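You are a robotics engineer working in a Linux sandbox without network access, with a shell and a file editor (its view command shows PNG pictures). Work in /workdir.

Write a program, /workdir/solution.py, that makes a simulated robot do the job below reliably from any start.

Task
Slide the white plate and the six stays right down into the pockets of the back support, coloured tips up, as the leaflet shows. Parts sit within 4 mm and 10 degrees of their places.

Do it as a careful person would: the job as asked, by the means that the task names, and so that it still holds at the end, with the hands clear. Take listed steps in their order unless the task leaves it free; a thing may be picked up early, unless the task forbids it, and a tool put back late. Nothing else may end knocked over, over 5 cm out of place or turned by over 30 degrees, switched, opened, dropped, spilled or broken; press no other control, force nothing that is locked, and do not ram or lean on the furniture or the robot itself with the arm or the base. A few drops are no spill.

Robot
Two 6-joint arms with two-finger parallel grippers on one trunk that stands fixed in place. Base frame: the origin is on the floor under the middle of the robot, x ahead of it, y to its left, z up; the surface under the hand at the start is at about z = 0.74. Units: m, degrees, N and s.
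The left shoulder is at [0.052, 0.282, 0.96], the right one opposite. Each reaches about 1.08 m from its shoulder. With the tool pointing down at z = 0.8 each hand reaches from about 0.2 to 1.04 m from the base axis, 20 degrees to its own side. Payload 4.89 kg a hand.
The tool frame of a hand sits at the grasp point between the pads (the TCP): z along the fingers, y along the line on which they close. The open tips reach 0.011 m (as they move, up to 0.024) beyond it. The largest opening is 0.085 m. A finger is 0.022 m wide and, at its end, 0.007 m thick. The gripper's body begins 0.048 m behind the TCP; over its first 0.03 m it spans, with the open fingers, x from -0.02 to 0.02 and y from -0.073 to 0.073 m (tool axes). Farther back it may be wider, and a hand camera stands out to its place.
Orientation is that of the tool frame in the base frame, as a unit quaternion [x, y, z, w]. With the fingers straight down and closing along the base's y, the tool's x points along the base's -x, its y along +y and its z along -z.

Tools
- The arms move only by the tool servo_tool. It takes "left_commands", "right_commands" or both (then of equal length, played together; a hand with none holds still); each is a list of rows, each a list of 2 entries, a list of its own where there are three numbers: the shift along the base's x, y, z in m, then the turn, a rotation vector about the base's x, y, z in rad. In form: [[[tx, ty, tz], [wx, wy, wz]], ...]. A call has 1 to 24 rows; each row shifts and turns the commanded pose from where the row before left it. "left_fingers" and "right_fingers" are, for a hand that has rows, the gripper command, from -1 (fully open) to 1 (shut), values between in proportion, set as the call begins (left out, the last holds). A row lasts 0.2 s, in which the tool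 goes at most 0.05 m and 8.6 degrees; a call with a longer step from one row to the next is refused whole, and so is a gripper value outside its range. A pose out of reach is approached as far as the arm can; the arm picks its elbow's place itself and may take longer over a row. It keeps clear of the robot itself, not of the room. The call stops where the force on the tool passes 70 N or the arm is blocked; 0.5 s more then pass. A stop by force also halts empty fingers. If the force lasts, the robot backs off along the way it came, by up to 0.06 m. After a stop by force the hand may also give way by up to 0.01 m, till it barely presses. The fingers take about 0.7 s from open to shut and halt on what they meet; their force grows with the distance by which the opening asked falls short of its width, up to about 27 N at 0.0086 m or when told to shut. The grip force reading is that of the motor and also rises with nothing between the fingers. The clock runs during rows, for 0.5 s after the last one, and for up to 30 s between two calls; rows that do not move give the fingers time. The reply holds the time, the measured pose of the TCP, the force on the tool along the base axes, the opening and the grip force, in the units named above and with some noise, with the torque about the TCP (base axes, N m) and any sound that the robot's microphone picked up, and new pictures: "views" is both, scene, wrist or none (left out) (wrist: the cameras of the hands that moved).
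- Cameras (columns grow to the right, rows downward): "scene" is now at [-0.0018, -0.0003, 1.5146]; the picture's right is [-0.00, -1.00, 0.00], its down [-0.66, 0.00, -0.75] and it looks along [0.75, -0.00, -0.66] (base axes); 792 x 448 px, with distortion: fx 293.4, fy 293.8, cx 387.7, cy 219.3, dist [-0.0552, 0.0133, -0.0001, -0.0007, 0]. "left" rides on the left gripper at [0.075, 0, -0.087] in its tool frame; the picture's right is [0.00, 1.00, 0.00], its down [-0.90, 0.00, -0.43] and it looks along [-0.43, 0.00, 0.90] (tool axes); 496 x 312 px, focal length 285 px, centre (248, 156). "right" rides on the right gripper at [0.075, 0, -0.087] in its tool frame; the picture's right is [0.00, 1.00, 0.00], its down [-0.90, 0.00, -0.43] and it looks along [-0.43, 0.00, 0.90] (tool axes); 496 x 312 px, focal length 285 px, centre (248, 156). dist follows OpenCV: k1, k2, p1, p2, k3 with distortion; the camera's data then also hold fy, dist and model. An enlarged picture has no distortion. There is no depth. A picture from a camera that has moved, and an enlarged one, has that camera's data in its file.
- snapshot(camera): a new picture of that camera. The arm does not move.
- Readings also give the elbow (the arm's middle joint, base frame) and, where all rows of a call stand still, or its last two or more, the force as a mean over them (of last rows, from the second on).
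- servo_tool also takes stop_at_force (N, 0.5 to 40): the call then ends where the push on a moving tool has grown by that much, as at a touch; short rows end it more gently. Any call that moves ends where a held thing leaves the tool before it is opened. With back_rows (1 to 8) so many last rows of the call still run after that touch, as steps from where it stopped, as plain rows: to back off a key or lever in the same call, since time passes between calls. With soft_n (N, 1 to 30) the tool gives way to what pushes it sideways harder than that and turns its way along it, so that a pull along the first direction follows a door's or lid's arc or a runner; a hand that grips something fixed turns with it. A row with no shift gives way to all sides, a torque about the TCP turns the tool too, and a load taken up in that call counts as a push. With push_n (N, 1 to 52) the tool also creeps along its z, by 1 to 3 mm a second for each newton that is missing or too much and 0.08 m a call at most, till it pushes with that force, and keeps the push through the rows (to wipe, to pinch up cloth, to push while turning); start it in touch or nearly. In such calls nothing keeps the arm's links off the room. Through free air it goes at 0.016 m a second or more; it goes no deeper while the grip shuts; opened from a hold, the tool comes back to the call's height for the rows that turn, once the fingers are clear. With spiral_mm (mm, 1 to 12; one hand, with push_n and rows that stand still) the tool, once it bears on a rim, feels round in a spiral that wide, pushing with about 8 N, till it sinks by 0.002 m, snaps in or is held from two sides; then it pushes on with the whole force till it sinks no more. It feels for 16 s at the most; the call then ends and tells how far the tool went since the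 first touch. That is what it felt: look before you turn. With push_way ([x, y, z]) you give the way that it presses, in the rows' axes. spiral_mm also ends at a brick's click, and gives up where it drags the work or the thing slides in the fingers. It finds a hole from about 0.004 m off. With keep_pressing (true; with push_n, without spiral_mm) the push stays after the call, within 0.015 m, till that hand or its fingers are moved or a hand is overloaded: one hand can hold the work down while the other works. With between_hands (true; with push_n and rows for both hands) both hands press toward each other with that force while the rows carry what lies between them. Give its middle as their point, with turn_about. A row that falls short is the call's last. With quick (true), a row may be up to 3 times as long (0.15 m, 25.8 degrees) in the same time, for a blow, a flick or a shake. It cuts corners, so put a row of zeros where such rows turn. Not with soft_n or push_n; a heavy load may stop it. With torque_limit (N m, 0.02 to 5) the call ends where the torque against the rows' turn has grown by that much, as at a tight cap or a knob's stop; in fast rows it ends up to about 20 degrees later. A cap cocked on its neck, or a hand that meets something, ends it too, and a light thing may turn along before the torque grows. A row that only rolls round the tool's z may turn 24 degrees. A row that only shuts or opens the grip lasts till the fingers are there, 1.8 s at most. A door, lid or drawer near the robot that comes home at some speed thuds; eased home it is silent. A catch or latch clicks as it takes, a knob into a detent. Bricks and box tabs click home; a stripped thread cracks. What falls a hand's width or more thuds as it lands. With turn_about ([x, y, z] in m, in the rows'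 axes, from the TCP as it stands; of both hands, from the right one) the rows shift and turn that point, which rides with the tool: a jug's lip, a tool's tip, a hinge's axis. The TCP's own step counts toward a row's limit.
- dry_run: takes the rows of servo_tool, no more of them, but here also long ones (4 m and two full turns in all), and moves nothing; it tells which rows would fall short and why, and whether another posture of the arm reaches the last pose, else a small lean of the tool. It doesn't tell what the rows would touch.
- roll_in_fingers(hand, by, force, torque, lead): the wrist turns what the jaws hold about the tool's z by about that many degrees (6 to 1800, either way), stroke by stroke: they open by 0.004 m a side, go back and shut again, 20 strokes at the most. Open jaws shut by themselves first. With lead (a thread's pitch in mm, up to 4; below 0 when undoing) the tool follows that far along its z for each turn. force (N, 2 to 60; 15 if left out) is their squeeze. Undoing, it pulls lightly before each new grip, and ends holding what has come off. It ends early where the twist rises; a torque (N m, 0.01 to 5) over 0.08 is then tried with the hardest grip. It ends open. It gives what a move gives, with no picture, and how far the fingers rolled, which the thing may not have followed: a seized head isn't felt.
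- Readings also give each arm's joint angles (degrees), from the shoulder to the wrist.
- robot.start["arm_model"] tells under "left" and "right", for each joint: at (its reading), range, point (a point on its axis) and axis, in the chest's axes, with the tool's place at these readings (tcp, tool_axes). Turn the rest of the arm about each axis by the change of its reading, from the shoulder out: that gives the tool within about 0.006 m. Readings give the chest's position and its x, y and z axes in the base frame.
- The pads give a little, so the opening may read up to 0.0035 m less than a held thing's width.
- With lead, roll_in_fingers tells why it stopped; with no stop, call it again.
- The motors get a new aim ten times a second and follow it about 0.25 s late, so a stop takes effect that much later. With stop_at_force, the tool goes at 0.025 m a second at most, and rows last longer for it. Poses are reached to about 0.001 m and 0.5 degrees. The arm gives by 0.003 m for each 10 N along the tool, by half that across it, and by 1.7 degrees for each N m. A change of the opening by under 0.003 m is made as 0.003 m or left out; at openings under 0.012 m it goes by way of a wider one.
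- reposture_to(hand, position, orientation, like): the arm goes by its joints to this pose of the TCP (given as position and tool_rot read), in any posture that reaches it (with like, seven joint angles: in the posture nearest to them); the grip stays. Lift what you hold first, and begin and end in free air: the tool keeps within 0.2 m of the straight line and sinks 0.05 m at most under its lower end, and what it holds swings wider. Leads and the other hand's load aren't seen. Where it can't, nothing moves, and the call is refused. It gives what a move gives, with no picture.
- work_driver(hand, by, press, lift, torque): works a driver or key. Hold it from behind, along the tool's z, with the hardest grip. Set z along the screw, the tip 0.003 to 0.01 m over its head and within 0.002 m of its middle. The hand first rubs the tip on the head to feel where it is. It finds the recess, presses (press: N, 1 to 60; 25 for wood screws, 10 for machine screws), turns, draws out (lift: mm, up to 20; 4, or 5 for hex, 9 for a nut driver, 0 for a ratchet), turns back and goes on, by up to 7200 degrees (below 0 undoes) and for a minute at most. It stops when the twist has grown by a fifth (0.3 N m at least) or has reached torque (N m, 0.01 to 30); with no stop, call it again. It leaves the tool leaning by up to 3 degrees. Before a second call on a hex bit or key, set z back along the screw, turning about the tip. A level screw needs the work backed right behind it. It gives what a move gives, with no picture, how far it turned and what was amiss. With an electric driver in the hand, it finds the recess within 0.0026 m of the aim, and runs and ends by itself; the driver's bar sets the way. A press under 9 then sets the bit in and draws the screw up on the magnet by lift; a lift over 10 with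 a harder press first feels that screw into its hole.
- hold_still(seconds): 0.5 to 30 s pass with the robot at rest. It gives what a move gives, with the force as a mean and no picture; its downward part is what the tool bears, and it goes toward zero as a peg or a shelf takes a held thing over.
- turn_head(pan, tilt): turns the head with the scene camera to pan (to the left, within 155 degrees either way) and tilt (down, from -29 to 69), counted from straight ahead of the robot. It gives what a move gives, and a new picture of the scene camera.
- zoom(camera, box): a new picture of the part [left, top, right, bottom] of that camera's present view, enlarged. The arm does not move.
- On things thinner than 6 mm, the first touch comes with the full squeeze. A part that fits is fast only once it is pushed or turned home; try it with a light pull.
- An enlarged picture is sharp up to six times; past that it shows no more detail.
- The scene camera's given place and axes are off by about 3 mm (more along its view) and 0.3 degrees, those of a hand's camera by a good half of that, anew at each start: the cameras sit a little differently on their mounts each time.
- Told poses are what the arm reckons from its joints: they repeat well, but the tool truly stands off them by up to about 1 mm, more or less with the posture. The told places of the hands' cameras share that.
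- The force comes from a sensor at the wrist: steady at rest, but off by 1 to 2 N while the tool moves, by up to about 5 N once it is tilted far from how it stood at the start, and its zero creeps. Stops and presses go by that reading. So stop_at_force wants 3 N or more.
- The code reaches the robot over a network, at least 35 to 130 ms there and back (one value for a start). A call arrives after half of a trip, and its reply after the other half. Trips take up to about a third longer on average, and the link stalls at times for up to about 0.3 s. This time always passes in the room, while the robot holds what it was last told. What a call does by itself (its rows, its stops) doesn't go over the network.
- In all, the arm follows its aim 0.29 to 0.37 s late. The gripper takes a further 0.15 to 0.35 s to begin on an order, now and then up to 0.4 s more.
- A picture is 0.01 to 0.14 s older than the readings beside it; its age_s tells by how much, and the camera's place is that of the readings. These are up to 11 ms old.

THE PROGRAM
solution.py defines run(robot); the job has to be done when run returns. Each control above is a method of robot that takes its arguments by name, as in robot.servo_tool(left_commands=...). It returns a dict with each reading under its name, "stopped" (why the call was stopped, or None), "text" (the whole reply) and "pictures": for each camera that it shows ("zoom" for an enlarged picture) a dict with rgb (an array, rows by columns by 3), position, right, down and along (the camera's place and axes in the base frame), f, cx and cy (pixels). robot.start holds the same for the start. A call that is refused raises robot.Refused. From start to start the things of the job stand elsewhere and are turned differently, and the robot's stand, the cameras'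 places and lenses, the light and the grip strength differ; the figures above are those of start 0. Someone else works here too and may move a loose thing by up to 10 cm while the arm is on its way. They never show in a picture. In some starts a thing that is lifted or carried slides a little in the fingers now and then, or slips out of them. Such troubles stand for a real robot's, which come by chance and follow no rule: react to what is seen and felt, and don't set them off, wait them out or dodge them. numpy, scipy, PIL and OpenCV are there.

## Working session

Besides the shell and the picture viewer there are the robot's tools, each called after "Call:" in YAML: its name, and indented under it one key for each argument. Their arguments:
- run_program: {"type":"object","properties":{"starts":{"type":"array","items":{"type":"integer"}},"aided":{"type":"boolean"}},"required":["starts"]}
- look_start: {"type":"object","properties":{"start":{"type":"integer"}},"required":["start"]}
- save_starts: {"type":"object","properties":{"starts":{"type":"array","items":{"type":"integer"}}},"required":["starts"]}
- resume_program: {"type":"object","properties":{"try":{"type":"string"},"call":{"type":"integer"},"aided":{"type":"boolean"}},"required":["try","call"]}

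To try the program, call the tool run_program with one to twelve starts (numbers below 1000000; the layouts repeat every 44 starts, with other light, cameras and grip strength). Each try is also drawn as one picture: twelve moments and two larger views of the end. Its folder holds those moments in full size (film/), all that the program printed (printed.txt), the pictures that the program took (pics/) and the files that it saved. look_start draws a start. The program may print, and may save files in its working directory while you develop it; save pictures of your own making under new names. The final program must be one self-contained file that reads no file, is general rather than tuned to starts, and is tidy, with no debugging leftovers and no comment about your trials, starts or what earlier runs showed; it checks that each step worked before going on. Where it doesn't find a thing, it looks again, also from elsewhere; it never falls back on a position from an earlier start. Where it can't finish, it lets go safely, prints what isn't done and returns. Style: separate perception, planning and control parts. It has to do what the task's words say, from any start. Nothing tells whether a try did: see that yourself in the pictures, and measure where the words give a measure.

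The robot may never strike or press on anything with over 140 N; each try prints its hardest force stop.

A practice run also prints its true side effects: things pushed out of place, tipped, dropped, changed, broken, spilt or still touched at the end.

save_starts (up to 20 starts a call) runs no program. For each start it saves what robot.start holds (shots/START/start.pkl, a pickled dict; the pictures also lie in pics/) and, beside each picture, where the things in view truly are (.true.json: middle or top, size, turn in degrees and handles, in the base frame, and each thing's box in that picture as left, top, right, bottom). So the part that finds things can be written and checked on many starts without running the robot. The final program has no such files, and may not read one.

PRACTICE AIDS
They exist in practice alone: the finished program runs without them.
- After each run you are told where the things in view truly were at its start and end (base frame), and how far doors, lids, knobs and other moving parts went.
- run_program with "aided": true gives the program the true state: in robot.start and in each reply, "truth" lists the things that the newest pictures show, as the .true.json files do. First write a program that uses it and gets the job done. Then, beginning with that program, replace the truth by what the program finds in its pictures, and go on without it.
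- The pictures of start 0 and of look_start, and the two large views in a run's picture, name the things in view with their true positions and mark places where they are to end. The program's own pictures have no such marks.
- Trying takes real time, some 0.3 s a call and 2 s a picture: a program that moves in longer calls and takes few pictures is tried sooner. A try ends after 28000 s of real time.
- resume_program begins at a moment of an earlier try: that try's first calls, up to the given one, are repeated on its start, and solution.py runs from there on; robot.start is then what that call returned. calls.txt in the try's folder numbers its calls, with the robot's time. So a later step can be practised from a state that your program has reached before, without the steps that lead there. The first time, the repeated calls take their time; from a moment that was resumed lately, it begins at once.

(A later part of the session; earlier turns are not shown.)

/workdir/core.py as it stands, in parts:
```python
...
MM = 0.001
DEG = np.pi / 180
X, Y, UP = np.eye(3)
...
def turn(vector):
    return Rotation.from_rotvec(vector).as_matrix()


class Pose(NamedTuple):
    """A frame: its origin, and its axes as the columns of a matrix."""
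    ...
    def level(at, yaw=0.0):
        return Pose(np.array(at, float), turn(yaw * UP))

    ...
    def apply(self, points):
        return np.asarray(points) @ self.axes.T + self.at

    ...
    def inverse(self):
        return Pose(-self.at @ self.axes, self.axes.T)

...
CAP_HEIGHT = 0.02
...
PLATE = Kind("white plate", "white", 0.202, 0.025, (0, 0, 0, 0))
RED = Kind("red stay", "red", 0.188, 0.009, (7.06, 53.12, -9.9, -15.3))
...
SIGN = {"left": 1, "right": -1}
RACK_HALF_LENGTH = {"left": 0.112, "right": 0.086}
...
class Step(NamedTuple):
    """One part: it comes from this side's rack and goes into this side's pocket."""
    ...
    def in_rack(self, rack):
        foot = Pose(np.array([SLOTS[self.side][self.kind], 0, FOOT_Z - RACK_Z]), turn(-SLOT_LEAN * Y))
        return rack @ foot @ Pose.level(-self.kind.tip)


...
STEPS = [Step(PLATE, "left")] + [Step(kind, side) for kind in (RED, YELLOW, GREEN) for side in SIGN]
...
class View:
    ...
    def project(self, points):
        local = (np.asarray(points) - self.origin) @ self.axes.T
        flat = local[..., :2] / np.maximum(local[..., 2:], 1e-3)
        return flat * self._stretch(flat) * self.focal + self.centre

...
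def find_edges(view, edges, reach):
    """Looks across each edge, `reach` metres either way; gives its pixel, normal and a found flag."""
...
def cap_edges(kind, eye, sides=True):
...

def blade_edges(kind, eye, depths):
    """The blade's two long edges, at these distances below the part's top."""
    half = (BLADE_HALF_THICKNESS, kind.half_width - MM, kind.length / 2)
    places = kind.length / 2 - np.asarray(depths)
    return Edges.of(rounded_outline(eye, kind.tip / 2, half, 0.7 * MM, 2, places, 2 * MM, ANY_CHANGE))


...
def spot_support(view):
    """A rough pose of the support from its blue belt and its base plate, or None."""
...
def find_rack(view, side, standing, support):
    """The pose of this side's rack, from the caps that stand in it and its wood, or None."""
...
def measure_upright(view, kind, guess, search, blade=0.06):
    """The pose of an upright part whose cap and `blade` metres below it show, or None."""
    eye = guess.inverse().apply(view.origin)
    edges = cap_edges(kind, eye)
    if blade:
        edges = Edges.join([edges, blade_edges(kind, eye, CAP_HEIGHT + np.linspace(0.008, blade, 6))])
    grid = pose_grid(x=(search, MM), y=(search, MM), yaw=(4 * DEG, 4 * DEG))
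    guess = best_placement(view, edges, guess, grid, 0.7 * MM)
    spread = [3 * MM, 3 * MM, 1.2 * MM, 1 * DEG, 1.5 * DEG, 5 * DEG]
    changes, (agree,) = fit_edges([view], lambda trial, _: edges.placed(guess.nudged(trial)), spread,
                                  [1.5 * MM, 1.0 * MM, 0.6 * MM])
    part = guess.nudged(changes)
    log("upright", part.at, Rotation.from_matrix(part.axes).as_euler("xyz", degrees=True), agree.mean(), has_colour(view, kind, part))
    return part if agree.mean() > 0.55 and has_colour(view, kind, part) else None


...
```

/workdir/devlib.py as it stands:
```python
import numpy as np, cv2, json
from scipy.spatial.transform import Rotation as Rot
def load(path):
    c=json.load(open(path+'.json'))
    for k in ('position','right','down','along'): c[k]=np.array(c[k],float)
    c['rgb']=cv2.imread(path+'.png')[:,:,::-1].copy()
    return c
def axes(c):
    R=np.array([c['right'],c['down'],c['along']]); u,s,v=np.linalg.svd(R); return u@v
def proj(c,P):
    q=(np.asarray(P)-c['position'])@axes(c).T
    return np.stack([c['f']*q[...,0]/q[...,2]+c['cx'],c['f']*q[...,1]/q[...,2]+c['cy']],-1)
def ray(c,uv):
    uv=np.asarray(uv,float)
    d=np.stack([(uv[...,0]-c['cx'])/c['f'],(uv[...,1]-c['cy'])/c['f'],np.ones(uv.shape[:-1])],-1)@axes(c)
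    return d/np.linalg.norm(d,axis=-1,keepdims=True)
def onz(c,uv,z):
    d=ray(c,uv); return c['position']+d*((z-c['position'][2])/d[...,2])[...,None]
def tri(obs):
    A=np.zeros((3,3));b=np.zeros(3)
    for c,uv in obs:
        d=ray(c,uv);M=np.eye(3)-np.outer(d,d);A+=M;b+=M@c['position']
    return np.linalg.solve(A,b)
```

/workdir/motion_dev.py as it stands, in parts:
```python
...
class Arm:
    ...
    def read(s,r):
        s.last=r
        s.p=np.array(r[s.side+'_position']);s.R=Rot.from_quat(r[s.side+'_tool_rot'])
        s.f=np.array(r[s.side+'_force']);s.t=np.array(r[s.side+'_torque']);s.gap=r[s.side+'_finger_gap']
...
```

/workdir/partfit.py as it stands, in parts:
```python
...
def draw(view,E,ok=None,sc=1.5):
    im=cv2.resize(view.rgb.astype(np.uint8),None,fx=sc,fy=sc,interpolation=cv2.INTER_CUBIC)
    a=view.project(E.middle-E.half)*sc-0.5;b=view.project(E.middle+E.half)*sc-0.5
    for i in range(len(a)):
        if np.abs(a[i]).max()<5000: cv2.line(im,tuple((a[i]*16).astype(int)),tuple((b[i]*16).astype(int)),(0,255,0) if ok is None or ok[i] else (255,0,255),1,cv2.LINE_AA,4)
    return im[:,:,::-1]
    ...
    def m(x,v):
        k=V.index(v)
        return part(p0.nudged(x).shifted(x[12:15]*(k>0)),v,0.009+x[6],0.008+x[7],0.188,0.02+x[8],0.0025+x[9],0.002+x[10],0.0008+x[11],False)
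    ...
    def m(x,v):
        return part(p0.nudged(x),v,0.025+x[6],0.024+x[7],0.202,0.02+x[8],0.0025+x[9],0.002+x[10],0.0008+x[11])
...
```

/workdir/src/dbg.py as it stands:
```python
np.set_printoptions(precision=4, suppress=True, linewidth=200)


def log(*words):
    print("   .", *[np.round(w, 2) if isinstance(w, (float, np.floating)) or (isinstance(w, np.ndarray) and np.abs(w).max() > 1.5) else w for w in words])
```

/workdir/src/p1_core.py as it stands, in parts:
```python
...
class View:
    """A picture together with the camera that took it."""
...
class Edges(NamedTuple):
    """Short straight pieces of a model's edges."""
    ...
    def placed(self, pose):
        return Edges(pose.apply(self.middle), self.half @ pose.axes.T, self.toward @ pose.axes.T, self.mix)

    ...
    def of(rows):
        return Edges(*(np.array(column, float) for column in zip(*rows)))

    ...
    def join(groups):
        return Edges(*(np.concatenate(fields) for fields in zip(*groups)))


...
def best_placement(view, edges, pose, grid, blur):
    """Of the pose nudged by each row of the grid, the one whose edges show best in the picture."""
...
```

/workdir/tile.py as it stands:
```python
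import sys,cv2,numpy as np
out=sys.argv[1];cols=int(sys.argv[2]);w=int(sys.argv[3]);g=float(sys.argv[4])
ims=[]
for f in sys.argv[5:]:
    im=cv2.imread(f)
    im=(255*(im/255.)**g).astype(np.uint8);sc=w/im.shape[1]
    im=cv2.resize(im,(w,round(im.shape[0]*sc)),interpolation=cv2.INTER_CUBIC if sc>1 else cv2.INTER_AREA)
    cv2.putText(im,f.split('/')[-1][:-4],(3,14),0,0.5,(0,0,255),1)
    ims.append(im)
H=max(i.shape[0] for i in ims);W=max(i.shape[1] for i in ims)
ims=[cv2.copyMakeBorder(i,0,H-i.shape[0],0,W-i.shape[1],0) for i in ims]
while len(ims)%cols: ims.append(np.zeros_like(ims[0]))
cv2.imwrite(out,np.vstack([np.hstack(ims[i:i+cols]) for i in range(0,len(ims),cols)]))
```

View /workdir/start0/pics/000_scene.png

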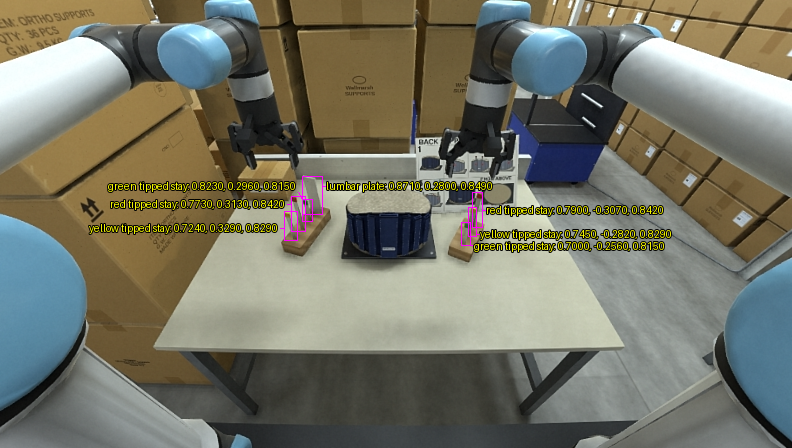

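```bash
cd /workdir && python tile.py v/a.png 3 500 0.8 runs/007_start0/pics/006_left.png runs/007_start0/pics/011_left.png runs/007_start0/pics/013_zoom.png runs/012_start6/pics/005_left.png runs/012_start6/pics/007_zoom.png runs/012_start10/pics/008_right.png runs/012_start10/pics/009_zoom.png runs/012_start6/pics/003_zoom.png runs/012_start10/pics/004_zoom.png; cat partfit.py; cat runs/007_start0/solution.py | tail -40
```

```text
from core import *
from devlib import load
np.set_printoptions(precision=2,suppress=True,linewidth=200)
def box_outline(eye,centre,half,r,axis,places,length,mix=(0,0,0)):
    rows=[]
    for t in places:
        c=np.array(centre,float);c[axis]+=t;a=np.eye(3)[axis]
        for s in(-1,1):
            p=c
            for _ in range(2):
                m=s*unit(np.cross(a,p-eye));p=c+np.sign(m)*(np.array(half)-r)+r*m
            rows.append((p,a*length,-m,mix))
    return rows
def part(pose,view,W,w,L,hc,rc,t,rb,tip=True):
    eye=pose.inverse().apply(view.origin)
    cap=box_outline(eye,(0,0,-hc/2),(4*MM,W,hc/2),rc,2,[-hc/5,hc/5],hc/7)+box_outline(eye,(0,0,-hc/2),(4*MM,W,hc/2),rc,1,[-W/2.5,W/2.5],W/4)
    bl=box_outline(eye,(0,0,-L/2),(t,w,L/2),rb,2,np.linspace(L/2-0.03,-L/2+0.008,30),0.002)
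    if tip: bl+=box_outline(eye,(0,0,-L/2),(t,w,L/2),rb,1,[-w/3,w/3],w/4)
    return Edges.of(cap+bl).placed(pose)
def draw(view,E,ok=None,sc=1.5):
    im=cv2.resize(view.rgb.astype(np.uint8),None,fx=sc,fy=sc,interpolation=cv2.INTER_CUBIC)
    a=view.project(E.middle-E.half)*sc-0.5;b=view.project(E.middle+E.half)*sc-0.5
    for i in range(len(a)):
        if np.abs(a[i]).max()<5000: cv2.line(im,tuple((a[i]*16).astype(int)),tuple((b[i]*16).astype(int)),(0,255,0) if ok is None or ok[i] else (255,0,255),1,cv2.LINE_AA,4)
    return im[:,:,::-1]
if __name__=='__main__':
    P='runs/005_start0/pics/'
    V=[View(load(P+n+'_zoom')) for n in('041','046','047')]
    p0=Pose.level([0.7694,0.3124,0.936],-19*DEG).nudged([0,0,0,0,-2.2*DEG,0])
    def m(x,v):
        k=V.index(v)
        return part(p0.nudged(x).shifted(x[12:15]*(k>0)),v,0.009+x[6],0.008+x[7],0.188,0.02+x[8],0.0025+x[9],0.002+x[10],0.0008+x[11],False)
    x,ok=fit_edges(V,m,[MM,MM,MM,DEG,DEG,DEG,1e-5,MM/2,2*MM,MM/2,MM/2,MM/3,MM/2,MM/2,MM/2],[2*MM,MM,MM/2,MM/2])
    print(x[:3]*1000,x[3:6]/DEG,x[6:]*1000)
    ims=[draw(v,m(x,v),o,1) for v,o in zip(V,ok)]
    P='runs/007_start0/pics/'
    V=[View(load(P+n+'_zoom')) for n in('012','013','014')]
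    p0=Pose.level([0.6575,0.0,1.1665],0).nudged([0,0,0,0,-4.2*DEG,0])
    def m(x,v):
        return part(p0.nudged(x),v,0.025+x[6],0.024+x[7],0.202,0.02+x[8],0.0025+x[9],0.002+x[10],0.0008+x[11])
    x,ok=fit_edges(V,m,[2*MM,2*MM,2*MM,DEG,DEG,DEG,1e-5,MM/2,2*MM,MM/2,1e-5,MM/3],[2*MM,MM,MM/2,MM/2])
    print(x[:3]*1000,x[3:6]/DEG,x[6:]*1000)
    ims2=[draw(v,m(x,v),o,1) for v,o in zip(V,ok)]
    cv2.imwrite('v/a.png',np.vstack([np.hstack(ims),np.hstack(ims2)]))
    def cam(s):
        R=s.R.as_matrix()
        return dict(position=s.p+R@CAM,right=R[:,1],down=R@np.array([-0.9035,0,-0.4286]),along=R@ALONG,f=284.7,cx=248,cy=156)
    def zoom(s,P,width):
        return zoom_at(s.robot,s.side,s.cam(),P,width,(496,312))
def zoom_at(robot,name,c,P,width,size):
    q=np.array([c['right'],c['down'],c['along']])@(np.array(P)-c['position'])
    u=c['f']*q[0]/q[2]+c['cx'];v=c['f']*q[1]/q[2]+c['cy']
    w=min(size[0],width*c['f']/q[2]);h=w*size[1]/size[0]
    u=np.clip(u,w/2,size[0]-w/2);v=np.clip(v,h/2,size[1]-h/2)
    return robot.zoom(camera=name,box=[int(u-w/2),int(v-h/2),int(u+w/2),int(v+h/2)])
DOWN=Rot.from_quat([0,1,0,0])
def down(yaw=0,pitch=0):
    return Rot.from_euler('z',yaw,degrees=True)*Rot.from_euler('y',pitch,degrees=True)*DOWN
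CAM=np.array([0.075,0,-0.087]);ALONG=np.array([-0.4286,0,0.9035])
def view_pose(target,dist,yaw,pitch):
    R=down(yaw,pitch)
    return np.array(target)-R.apply(ALONG)*dist-R.apply(CAM),R
def show(a,tag): print(tag,a.last['time_s'],a.p,a.f,a.t,a.gap,a.last[a.side+'_finger_force'],a.last['stopped'])
def scene_zoom(robot,P,w):
    c=robot.start['pictures']['scene']
    return zoom_at(robot,'scene',c,P,w,(792,448))
def run(robot):
    L=Arm(robot,'left');R=Arm(robot,'right')
    R.go([0.45,-0.35,1.18],down())
    top=np.array([0.868,0.2805,0.950])
    q=down(-19,-20);z=q.apply([0,0,1])
    g=top-[0,0,0.016]-z*0.016
    L.go(g-z*0.08,q,fingers=1-2*0.07/0.085);show(L,'pre')
    L.go(g,q,step=0.02);show(L,'at')
    L.grip(0.0);show(L,'grip')
    robot.snapshot(camera='left')
    L.go(L.p+[0,0,0.06],step=0.01);show(L,'lift')
    L.go(L.p+[-0.02,0.007,0.12]);show(L,'lift')
    L.go([0.78,0.3,1.18],down(0,-22));show(L,'lift')
    L.go([0.6535,0.0005,1.165],down(0,-22),views='wrist');show(L,'hover')
    M=np.array([0.659,0.0005,0.951])
    L.zoom(M,0.09);L.zoom(M,0.3);L.zoom(L.p,0.09);scene_zoom(robot,M,0.12)
    p,qq=view_pose(M+[0,0,0.02],0.3,90,-50)
    R.go(p,qq,views='wrist');R.zoom(M,0.07)
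```

View /workdir/v/a.png

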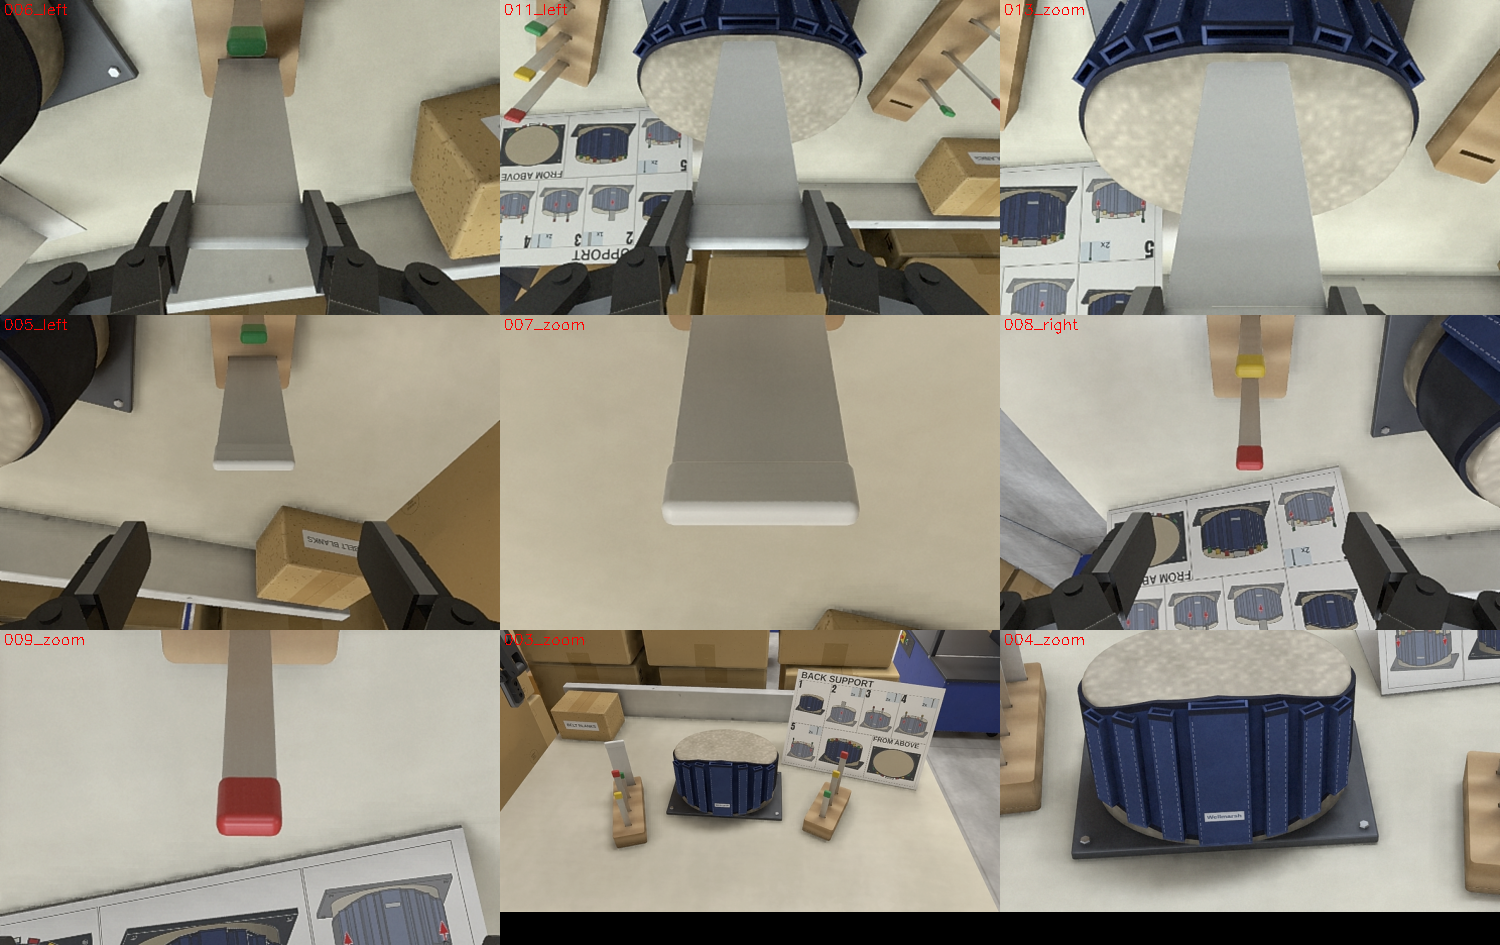

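```bash
cd /workdir && cat > t_up.py <<'EOF'
from core import *
import core,sys
from devlib import load
from partfit import draw
import json,glob,time
ims=[]
for s in [0,1,2,4,5,6,8,9,10,16,17,18]:
    th=json.load(open(f'shots/{s}/pics/000_scene.true.json'))['things']
    F=[f[:-4] for f in sorted(glob.glob(f'runs/012_start{s}/pics/*.png')) if '000_' not in f]
    V=[View(load(f)) for f in F];L=[];core.log=lambda *a:L.append(a)
    S0=spot_support(V[0])
    for side,v,kind in(('left',V[3],PLATE),('right',V[5],RED)):
        tt=[t for t in th if t['name'].split()[0] in(kind.colour,'lumbar' if kind is PLATE else '') and SIGN[side]*(t['centre'][1]-S0.at[1])>0][0]
        R=find_rack(V[0],side,[k for k in STEPS if k.side==side],S0)
        P0=Step(kind,side).in_rack(R)
        Q=measure_upright(v,kind,P0,0.018)
        print(s,side,None if Q is None else (((Q.apply(kind.tip/2)-tt['centre'])/MM).round(1).tolist(),L[-1][2].round(1).tolist(),tt['yaw']+90,round(float(L[-1][3]),2)))
        if Q is not None and s in(6,10,0):
            eye=Q.inverse().apply(v.origin)
            ims.append(draw(v,Edges.join([cap_edges(kind,eye),blade_edges(kind,eye,CAP_HEIGHT+np.linspace(0.008,0.06,6))]).placed(Q),None,1.2))
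cv2.imwrite('v/a.png',np.vstack([np.hstack(ims[0::2]),np.hstack(ims[1::2])]))
EOF
cat src/p0_head.py src/dbg.py src/p0b_model.py src/p1_core.py src/p2_find.py > core.py; python t_up.py
```

```text
0 left ([0.4, -2.5, 0.2], [0.0, -1.7, -18.3], -19.0, 0.85)
0 right ([3.2, -0.1, -1.0], [0.0, -2.1, -29.0], -29.0, 1.0)
1 left ([0.1, -0.9, 1.2], [-0.2, -1.8, -3.8], -4.0, 0.88)
1 right ([2.9, -2.2, -2.7], [-0.0, -1.6, -36.9], -37.0, 1.0)
2 left ([1.5, 0.3, -0.7], [-0.1, -1.9, 3.0], 3.0, 1.0)
2 right ([1.6, -2.7, -1.5], [-0.1, -2.1, -25.0], -24.0, 1.0)
4 left ([0.8, 0.8, -3.3], [0.2, -1.9, 14.9], 15.0, 0.96)
4 right ([2.8, -2.4, -1.7], [0.1, -2.2, -21.2], -21.0, 1.0)
5 left ([-0.4, 1.4, -1.5], [0.1, -2.1, 31.1], 32.0, 0.88)
5 right ([4.4, -0.1, -2.1], [-0.2, -2.2, 9.1], 9.0, 1.0)
6 left ([-4.7, 1.6, -0.5], [0.3, -1.8, 9.9], 18.0, 0.65)
6 right ([-0.7, -1.0, -0.5], [-0.0, -1.6, -25.7], -25.0, 1.0)
8 left ([1.4, 2.1, -2.9], [0.3, -1.5, 4.9], 5.0, 1.0)
8 right ([2.0, 0.8, -0.7], [-0.1, -2.5, 12.0], 12.0, 1.0)
9 left ([2.0, 0.6, 0.3], [0.2, -1.7, 10.3], 10.0, 0.85)
9 right ([1.6, -0.8, -1.4], [0.1, -1.9, 9.4], 9.0, 1.0)
10 left ([1.9, -0.2, 1.1], [-0.2, -2.1, 4.3], 4.0, 0.96)
10 right ([7.3, -2.3, -3.3], [-0.1, -4.0, -11.4], -11.0, 1.0)
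16 left ([0.3, -1.6, -1.6], [-0.0, -2.0, -11.2], -11.0, 0.85)
16 right ([1.1, 0.2, -1.4], [-0.1, -1.5, -11.2], -11.0, 1.0)
17 left ([1.8, 0.7, -0.5], [-0.0, -1.9, 2.9], 3.0, 1.0)
17 right ([1.7, 0.8, 0.5], [0.3, -2.5, -12.6], -12.0, 0.96)
18 left ([2.1, -1.3, -3.0], [-0.1, -2.0, -17.2], -17.0, 0.85)
18 right ([1.4, -0.3, -1.0], [-0.1, -1.4, -6.2], -7.0, 1.0)
```

View /workdir/v/a.png

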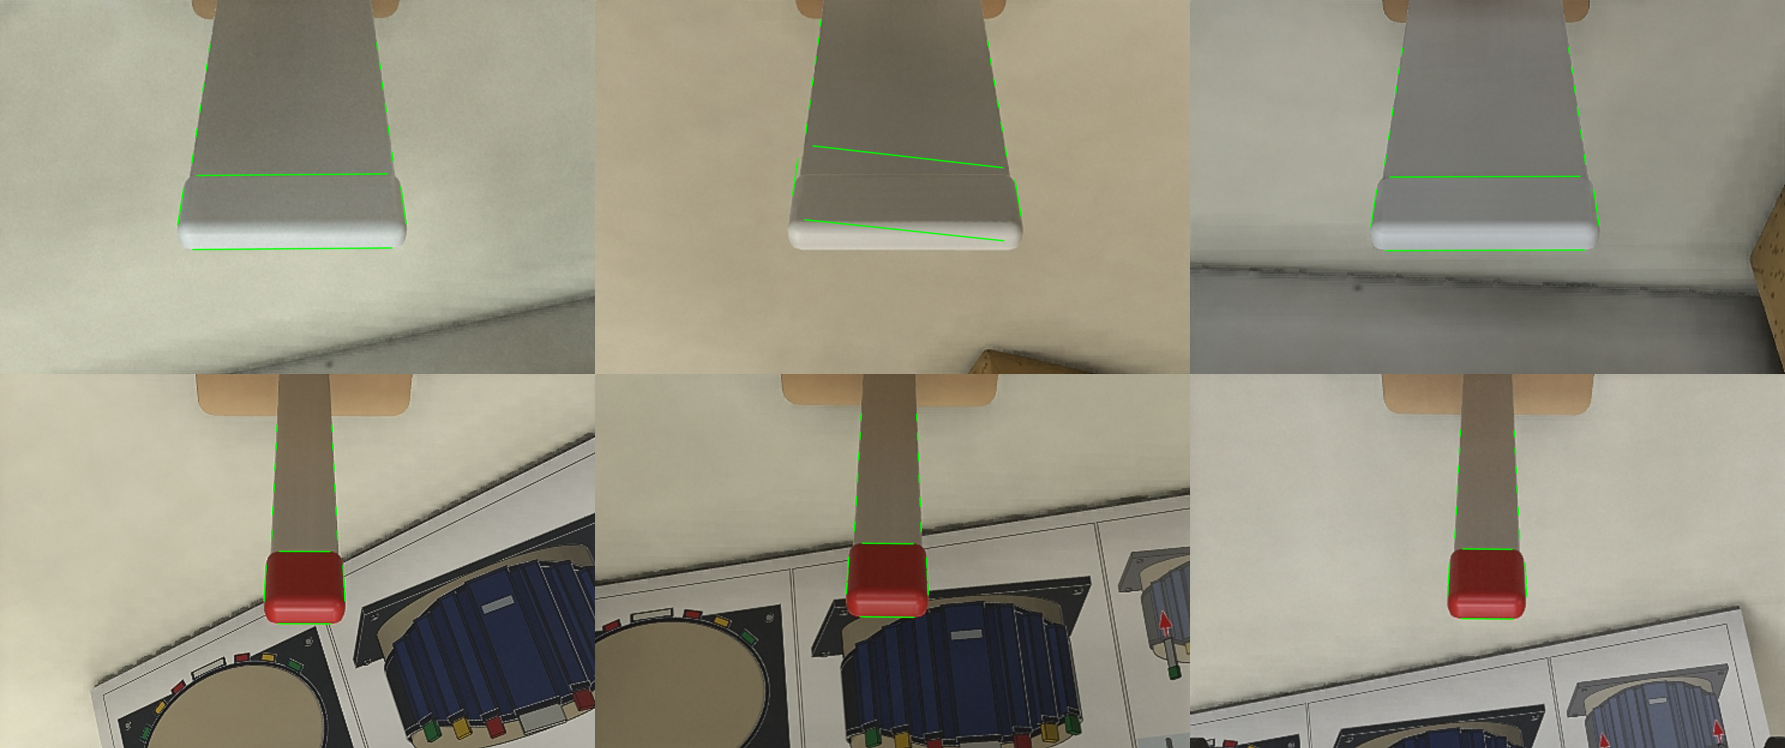

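```bash
cd /workdir && python - <<'EOF'
import re
s=open('src/p2_find.py').read()
s=s.replace('''def blade_edges(kind, eye, depths):''','''def ridge_edges(kind):
    """Where a cap's shaded near face rounds off into its lit top."""
    span = kind.half_width - 3 * MM
    return Edges.of([((-3.7 * MM, y, -1.8 * MM), span / 4 * Y, UP, (0.3, 0.4, 0.3))
                     for y in span * np.array([-0.75, -0.25, 0.25, 0.75])])


def blade_edges(kind, eye, depths):''')
s=s.replace('''    guess = best_placement(view, edges, guess, grid, 0.7 * MM)
    spread = [3 * MM, 3 * MM, 1.2 * MM, 1 * DEG, 1.5 * DEG, 5 * DEG]''','''    guess = best_placement(view, Edges.join([edges, ridge_edges(kind)]), guess, grid, 0.7 * MM)
    spread = [3 * MM, 3 * MM, 1.2 * MM, 0.4 * DEG, 0.3 * DEG, 4 * DEG]''')
open('src/p2_find.py','w').write(s)
EOF
cat src/p0_head.py src/dbg.py src/p0b_model.py src/p1_core.py src/p2_find.py > core.py; python t_up.py; python - <<'EOF'
import pickle
st=pickle.load(open('/workdir/shots/0/start.pkl','rb'))
print(st.keys()); print(st['arm_model']['left']); print({k:v for k,v in st['pictures']['scene'].items() if k!='rgb'}); print({k:v for k,v in st['pictures']['left'].items() if k!='rgb'})
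EOF
```

```text
0 left ([0.6, -2.6, 0.3], [0.0, -1.8, -18.3], -19.0, 0.85)
0 right ([3.1, -0.1, -1.1], [0.0, -2.0, -29.1], -29.0, 1.0)
1 left ([0.2, -0.9, 1.2], [-0.2, -1.9, -3.8], -4.0, 0.88)
1 right ([3.1, -2.4, -2.4], [-0.0, -1.9, -36.9], -37.0, 1.0)
2 left ([1.6, 0.3, -0.6], [-0.1, -1.9, 3.0], 3.0, 1.0)
2 right ([1.5, -2.7, -1.6], [-0.1, -2.0, -25.4], -24.0, 1.0)
4 left ([0.8, 0.7, -2.9], [0.1, -2.0, 16.1], 15.0, 0.92)
4 right ([2.7, -2.4, -1.9], [0.1, -2.0, -21.2], -21.0, 1.0)
5 left ([-0.5, 1.3, -1.6], [0.1, -2.1, 31.1], 32.0, 0.88)
5 right ([4.3, -0.1, -2.2], [-0.2, -2.0, 9.0], 9.0, 1.0)
6 left ([-3.4, 1.6, 3.9], [0.1, -1.7, 17.8], 18.0, 1.0)
6 right ([-0.4, -1.1, -0.3], [-0.0, -1.9, -25.6], -25.0, 1.0)
8 left ([1.9, 2.1, -2.7], [0.2, -1.9, 4.9], 5.0, 1.0)
8 right ([1.7, 0.7, -1.0], [-0.1, -2.1, 11.9], 12.0, 1.0)
9 left ([2.2, 0.6, 0.4], [0.2, -1.9, 10.3], 10.0, 0.85)
9 right ([1.6, -0.7, -1.4], [0.1, -2.0, 9.5], 9.0, 1.0)
10 left ([1.9, -0.2, 1.1], [-0.2, -2.0, 4.3], 4.0, 0.96)
10 right ([6.6, -2.1, -5.4], [-0.0, -2.3, -11.2], -11.0, 1.0)
16 left ([0.3, -1.6, -1.6], [-0.0, -2.0, -11.2], -11.0, 0.85)
16 right ([1.4, 0.1, -1.0], [-0.0, -1.9, -11.2], -11.0, 1.0)
17 left ([1.9, 0.7, -0.5], [-0.0, -1.9, 2.9], 3.0, 1.0)
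17 right ([1.4, 0.9, 0.1], [0.3, -2.1, -12.3], -12.0, 0.96)
18 left ([2.1, -1.3, -2.6], [-0.1, -2.0, -16.0], -17.0, 0.92)
18 right ([1.7, -0.3, -0.6], [-0.1, -1.9, -6.3], -7.0, 1.0)
dict_keys(['stopped', 'text', 'time_s', 'left_position', 'left_tool_rot', 'left_force', 'left_torque', 'left_finger_gap', 'left_finger_force', 'left_joint angles', 'left_elbow', 'right_position', 'right_tool_rot', 'right_force', 'right_torque', 'right_finger_gap', 'right_finger_force', 'right_joint angles', 'right_elbow', 'chest position', 'chest axes', 'head pan, tilt', 'pictures', 'arm_model'])
{'at': [3.39, 2.97, 0.0, 81.14, 84.15, 89.98, 3.37], 'range': [[-170.0, 170.0], [-95.0, 112.0], [0.0, 0.0], [2.0, 164.0], [-66.0, 273.0], [-170.0, 170.0], [-175.0, 175.0]], 'point': [[0.06, 0.42, 0.0], [0.0518, 0.2822, 0.0], [0.0518, 0.2822, 0.0], [0.0816, 0.4117, 0.4244], [0.4708, 0.3886, 0.4647], [0.4633, 0.2619, 0.4647], [0.5632, 0.2559, 0.3647]], 'axis': [[0.0, 0.0, -1.0], [0.0592, 0.9982, 0.0], [0.0, 0.0, 0.0], [0.0592, 0.9982, 0.0], [-0.0592, -0.9982, 0.0], [0.9982, -0.0592, 0.0006], [-0.0006, 0.0004, 1.0]], 'slides': [False, False, False, False, False, False, False], 'tcp': [0.5633, 0.2558, 0.2227], 'tool_axes': [[-1.0, 0.0004, -0.0006], [0.0004, 1.0, -0.0004], [0.0006, -0.0004, -1.0]]}
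{'position': array([-1.8000e-03, -3.0000e-04,  1.5146e+00]), 'right': array([-0.0031, -1.    ,  0.    ]), 'down': array([-0.6588,  0.002 , -0.7523]), 'along': array([ 0.7523, -0.0023, -0.6588]), 'f': 293.4, 'cx': 387.7, 'cy': 219.3, 'fy': 293.8, 'dist': array([-0.0552,  0.0133, -0.0001, -0.0007,  0.    ]), 'model': 'radial', 'age_s': 0.019}
{'position': array([0.4883, 0.2552, 1.2699]), 'right': array([ 2.e-04,  1.e+00, -2.e-04]), 'down': array([ 0.9035, -0.    ,  0.4286]), 'along': array([ 4.286e-01, -3.000e-04, -9.035e-01]), 'f': 284.7, 'cx': 248.0, 'cy': 156.0, 'age_s': 0.033}
```

```bash
cd /workdir && python - <<'EOF'
import json
for s in range(20):
    th=json.load(open(f'shots/{s}/pics/000_scene.true.json'))['things']
    print(s,[(t['name'][:3],t['size']) for t in th][:7])
for s in (0,6,10):
    for n in ('008_right','009_zoom','005_left','007_zoom'):
        c=json.load(open(f'runs/012_start{s}/pics/{n}.json'));print(s,n,{k:c[k] for k in c if k not in('right','down','along')})
EOF
cat runs/012_start10/printed.txt | tail -30
```

```text
0 [('lum', [0.05, 0.008, 0.202]), ('red', [0.018, 0.008, 0.188]), ('red', [0.018, 0.008, 0.188]), ('yel', [0.018, 0.008, 0.162]), ('yel', [0.018, 0.008, 0.162]), ('gre', [0.018, 0.008, 0.135]), ('gre', [0.018, 0.008, 0.135])]
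1 [('lum', [0.05, 0.008, 0.202]), ('red', [0.018, 0.008, 0.188]), ('red', [0.018, 0.008, 0.188]), ('yel', [0.018, 0.008, 0.162]), ('yel', [0.018, 0.008, 0.162]), ('gre', [0.018, 0.008, 0.135]), ('gre', [0.018, 0.008, 0.135])]
2 [('lum', [0.05, 0.008, 0.202]), ('red', [0.018, 0.008, 0.188]), ('red', [0.018, 0.008, 0.188]), ('yel', [0.018, 0.008, 0.162]), ('yel', [0.018, 0.008, 0.162]), ('gre', [0.018, 0.008, 0.135]), ('gre', [0.018, 0.008, 0.135])]
3 [('lum', [0.05, 0.008, 0.202]), ('red', [0.018, 0.008, 0.188]), ('red', [0.018, 0.008, 0.188]), ('yel', [0.018, 0.008, 0.162]), ('yel', [0.018, 0.008, 0.162]), ('gre', [0.018, 0.008, 0.135]), ('gre', [0.018, 0.008, 0.135])]
4 [('lum', [0.05, 0.008, 0.202]), ('red', [0.018, 0.008, 0.188]), ('red', [0.018, 0.008, 0.188]), ('yel', [0.018, 0.008, 0.162]), ('yel', [0.018, 0.008, 0.162]), ('gre', [0.018, 0.008, 0.135]), ('gre', [0.018, 0.008, 0.135])]
5 [('lum', [0.05, 0.008, 0.202]), ('red', [0.018, 0.008, 0.188]), ('red', [0.018, 0.008, 0.188]), ('yel', [0.018, 0.008, 0.162]), ('yel', [0.018, 0.008, 0.162]), ('gre', [0.018, 0.008, 0.135]), ('gre', [0.018, 0.008, 0.135])]
6 [('lum', [0.05, 0.008, 0.202]), ('red', [0.018, 0.008, 0.188]), ('red', [0.018, 0.008, 0.188]), ('yel', [0.018, 0.008, 0.162]), ('yel', [0.018, 0.008, 0.162]), ('gre', [0.018, 0.008, 0.135]), ('gre', [0.018, 0.008, 0.135])]
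7 [('lum', [0.05, 0.008, 0.202]), ('red', [0.018, 0.008, 0.188]), ('red', [0.018, 0.008, 0.188]), ('yel', [0.018, 0.008, 0.162]), ('yel', [0.018, 0.008, 0.162]), ('gre', [0.018, 0.008, 0.135]), ('gre', [0.018, 0.008, 0.135])]
8 [('lum', [0.05, 0.008, 0.202]), ('red', [0.018, 0.008, 0.188]), ('red', [0.018, 0.008, 0.188]), ('yel', [0.018, 0.008, 0.162]), ('yel', [0.018, 0.008, 0.162]), ('gre', [0.018, 0.008, 0.135]), ('gre', [0.018, 0.008, 0.135])]
9 [('lum', [0.05, 0.008, 0.202]), ('red', [0.018, 0.008, 0.188]), ('red', [0.018, 0.008, 0.188]), ('yel', [0.018, 0.008, 0.162]), ('yel', [0.018, 0.008, 0.162]), ('gre', [0.018, 0.008, 0.135]), ('gre', [0.018, 0.008, 0.135])]
10 [('lum', [0.05, 0.008, 0.202]), ('red', [0.018, 0.008, 0.188]), ('red', [0.018, 0.008, 0.188]), ('yel', [0.018, 0.008, 0.162]), ('yel', [0.018, 0.008, 0.162]), ('gre', [0.018, 0.008, 0.135]), ('gre', [0.018, 0.008, 0.135])]
11 [('lum', [0.05, 0.008, 0.202]), ('red', [0.018, 0.008, 0.188]), ('red', [0.018, 0.008, 0.188]), ('yel', [0.018, 0.008, 0.162]), ('yel', [0.018, 0.008, 0.162]), ('gre', [0.018, 0.008, 0.135]), ('gre', [0.018, 0.008, 0.135])]
12 [('lum', [0.05, 0.008, 0.202]), ('red', [0.018, 0.008, 0.188]), ('red', [0.018, 0.008, 0.188]), ('yel', [0.018, 0.008, 0.162]), ('yel', [0.018, 0.008, 0.162]), ('gre', [0.018, 0.008, 0.135]), ('gre', [0.018, 0.008, 0.135])]
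13 [('lum', [0.05, 0.008, 0.202]), ('red', [0.018, 0.008, 0.188]), ('red', [0.018, 0.008, 0.188]), ('yel', [0.018, 0.008, 0.162]), ('yel', [0.018, 0.008, 0.162]), ('gre', [0.018, 0.008, 0.135]), ('gre', [0.018, 0.008, 0.135])]
14 [('lum', [0.05, 0.008, 0.202]), ('red', [0.018, 0.008, 0.188]), ('red', [0.018, 0.008, 0.188]), ('yel', [0.018, 0.008, 0.162]), ('yel', [0.018, 0.008, 0.162]), ('gre', [0.018, 0.008, 0.135]), ('gre', [0.018, 0.008, 0.135])]
15 [('lum', [0.05, 0.008, 0.202]), ('red', [0.018, 0.008, 0.188]), ('red', [0.018, 0.008, 0.188]), ('yel', [0.018, 0.008, 0.162]), ('yel', [0.018, 0.008, 0.162]), ('gre', [0.018, 0.008, 0.135]), ('gre', [0.018, 0.008, 0.135])]
16 [('lum', [0.05, 0.008, 0.202]), ('red', [0.018, 0.008, 0.188]), ('red', [0.018, 0.008, 0.188]), ('yel', [0.018, 0.008, 0.162]), ('yel', [0.018, 0.008, 0.162]), ('gre', [0.018, 0.008, 0.135]), ('gre', [0.018, 0.008, 0.135])]
17 [('lum', [0.05, 0.008, 0.202]), ('red', [0.018, 0.008, 0.188]), ('red', [0.018, 0.008, 0.188]), ('yel', [0.018, 0.008, 0.162]), ('yel', [0.018, 0.008, 0.162]), ('gre', [0.018, 0.008, 0.135]), ('gre', [0.018, 0.008, 0.135])]
18 [('lum', [0.05, 0.008, 0.202]), ('red', [0.018, 0.008, 0.188]), ('red', [0.018, 0.008, 0.188]), ('yel', [0.018, 0.008, 0.162]), ('yel', [0.018, 0.008, 0.162]), ('gre', [0.018, 0.008, 0.135]), ('gre', [0.018, 0.008, 0.135])]
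19 [('lum', [0.05, 0.008, 0.202]), ('red', [0.018, 0.008, 0.188]), ('red', [0.018, 0.008, 0.188]), ('yel', [0.018, 0.008, 0.162]), ('yel', [0.018, 0.008, 0.162]), ('gre', [0.018, 0.008, 0.135]), ('gre', [0.018, 0.008, 0.135])]
0 008_right {'position': [0.6807, -0.2456, 1.0635], 'f': 284.7, 'cx': 248.0, 'cy': 156.0, 'age_s': 0.04}
0 009_zoom {'position': [0.6807, -0.2456, 1.0635], 'f': 678.9, 'cx': 250.4, 'cy': 213.2, 'age_s': 0.02}
0 005_left {'position': [0.7512, 0.32, 1.0766], 'f': 284.7, 'cx': 248.0, 'cy': 156.0, 'age_s': 0.036}
0 007_zoom {'position': [0.7512, 0.32, 1.0767], 'f': 683.3, 'cx': 248.0, 'cy': 208.8, 'age_s': 0.026}
6 008_right {'position': [0.6332, -0.1582, 1.063], 'f': 284.7, 'cx': 248.0, 'cy': 156.0, 'age_s': 0.02}
6 009_zoom {'position': [0.633, -0.1582, 1.0632], 'f': 682.2, 'cx': 246.8, 'cy': 211.1, 'age_s': 0.046}
6 005_left {'position': [0.6135, 0.3487, 1.0777], 'f': 284.7, 'cx': 248.0, 'cy': 156.0, 'age_s': 0.028}
6 007_zoom {'position': [0.6134, 0.3487, 1.0779], 'f': 682.2, 'cx': 249.2, 'cy': 213.5, 'age_s': 0.045}
10 008_right {'position': [0.6463, -0.2854, 1.0631], 'f': 284.7, 'cx': 248.0, 'cy': 156.0, 'age_s': 0.036}
10 009_zoom {'position': [0.6463, -0.2854, 1.0631], 'f': 678.1, 'cx': 248.0, 'cy': 209.6, 'age_s': 0.029}
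10 005_left {'position': [0.8581, 0.2519, 1.0771], 'f': 284.7, 'cx': 248.0, 'cy': 156.0, 'age_s': 0.019}
10 007_zoom {'position': [0.8581, 0.252, 1.077], 'f': 678.1, 'cx': 249.2, 'cy': 214.4, 'age_s': 0.035}
[2.3, 52.2, 0.0, 38.7, 110.7, 92.1, 6.1]
[-0.2, 20.7, 0.0, 92.9, 132.9, 93.8, 10.0]
```

```bash
cd /workdir && cat > t_foc.py <<'EOF'
from core import *
import core,sys
from devlib import load
import json,glob,time
core.log=lambda *a:None
for s in [0,1,2,4,5,6,8,9,10,16,17,18]:
    th=json.load(open(f'shots/{s}/pics/000_scene.true.json'))['things']
    F=[f[:-4] for f in sorted(glob.glob(f'runs/012_start{s}/pics/*.png')) if '000_' not in f]
    V=[View(load(f)) for f in F]
    S0=spot_support(V[0]);out=[]
    for side,v,v0,kind in(('left',V[3],V[2],PLATE),('right',V[5],V[4],RED)):
        tt=[t for t in th if t['name'].split()[0] in(kind.colour,'lumbar' if kind is PLATE else '') and SIGN[side]*(t['centre'][1]-S0.at[1])>0][0]
        P=Pose.level(tt['centre'],(tt['yaw']+90)*DEG)@Pose(np.zeros(3),turn(-2*DEG*Y))@Pose.level(-kind.tip/2)
        R=P@Step(kind,side).in_rack(Pose.level([0,0,0])).inverse()
        eye=P.inverse().apply(v.origin)
        Q=measure_upright(v,kind,P,0.01)
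        # widths: measured / predicted-from-truth
        def ratio(E,view,reach,Et):
            px,n,ok=find_edges(view,E,reach);m=view.project(Et.middle)
            return np.median(np.linalg.norm(px[0::2]-px[1::2],axis=1)/np.linalg.norm(m[0::2]-m[1::2],axis=1))
        E=blade_edges(kind,eye,[0.03,0.035,0.04]);a=ratio(E.placed(Q),v,1.5*MM,E.placed(P))
        E=blade_edges(kind,eye,[0.10,0.11,0.12]);b=ratio(E.placed(Q),v0,1.5*MM,E.placed(P))
        L=RACK_HALF_LENGTH[side];W=Edges.of([((x,sg*0.039,-0.001),0.003*X,-sg*Y,(1,0,-1)) for x in(L-0.02,L-0.03,L-0.04) for sg in(-1,1)])
        c=ratio(W.placed(R),v0,6*MM,W.placed(R))
        out.append(np.round([(a-1)*100,(b-1)*100,(c-1)*100],1))
    print(s,*out)
EOF
python t_foc.py
```

```text
0 [-0.5 -0.5  2.8] [-0.9 -1.2  2.5]
1 [ 0.3 -0.3  3. ] [-3.5 -0.8  1.6]
2 [-0.6 -0.3  2.5] [-1.2  0.1  1.9]
4 [-1.3  1.   1.3] [-1.4 -2.5  2.2]
5 [-0.6 -0.1  2.1] [-1.9 -1.1  2. ]
6 [2.3 1.6 4. ] [0.  0.3 2.8]
8 [-1.9  0.4  2. ] [-1.4 -1.5  2. ]
9 [-0.6 -0.2  2.8] [-0.8  0.5  2.6]
10 [-0.1  1.1  3.2] [-3.8 -3.2  0.8]
16 [-0.7 -0.2  1.8] [-0.7 -0.3  2.2]
17 [-0.8 -1.1  3. ] [1.6 0.5 2.9]
18 [-1.9 -1.3  1.5] [-1.  -1.6  2.5]
```

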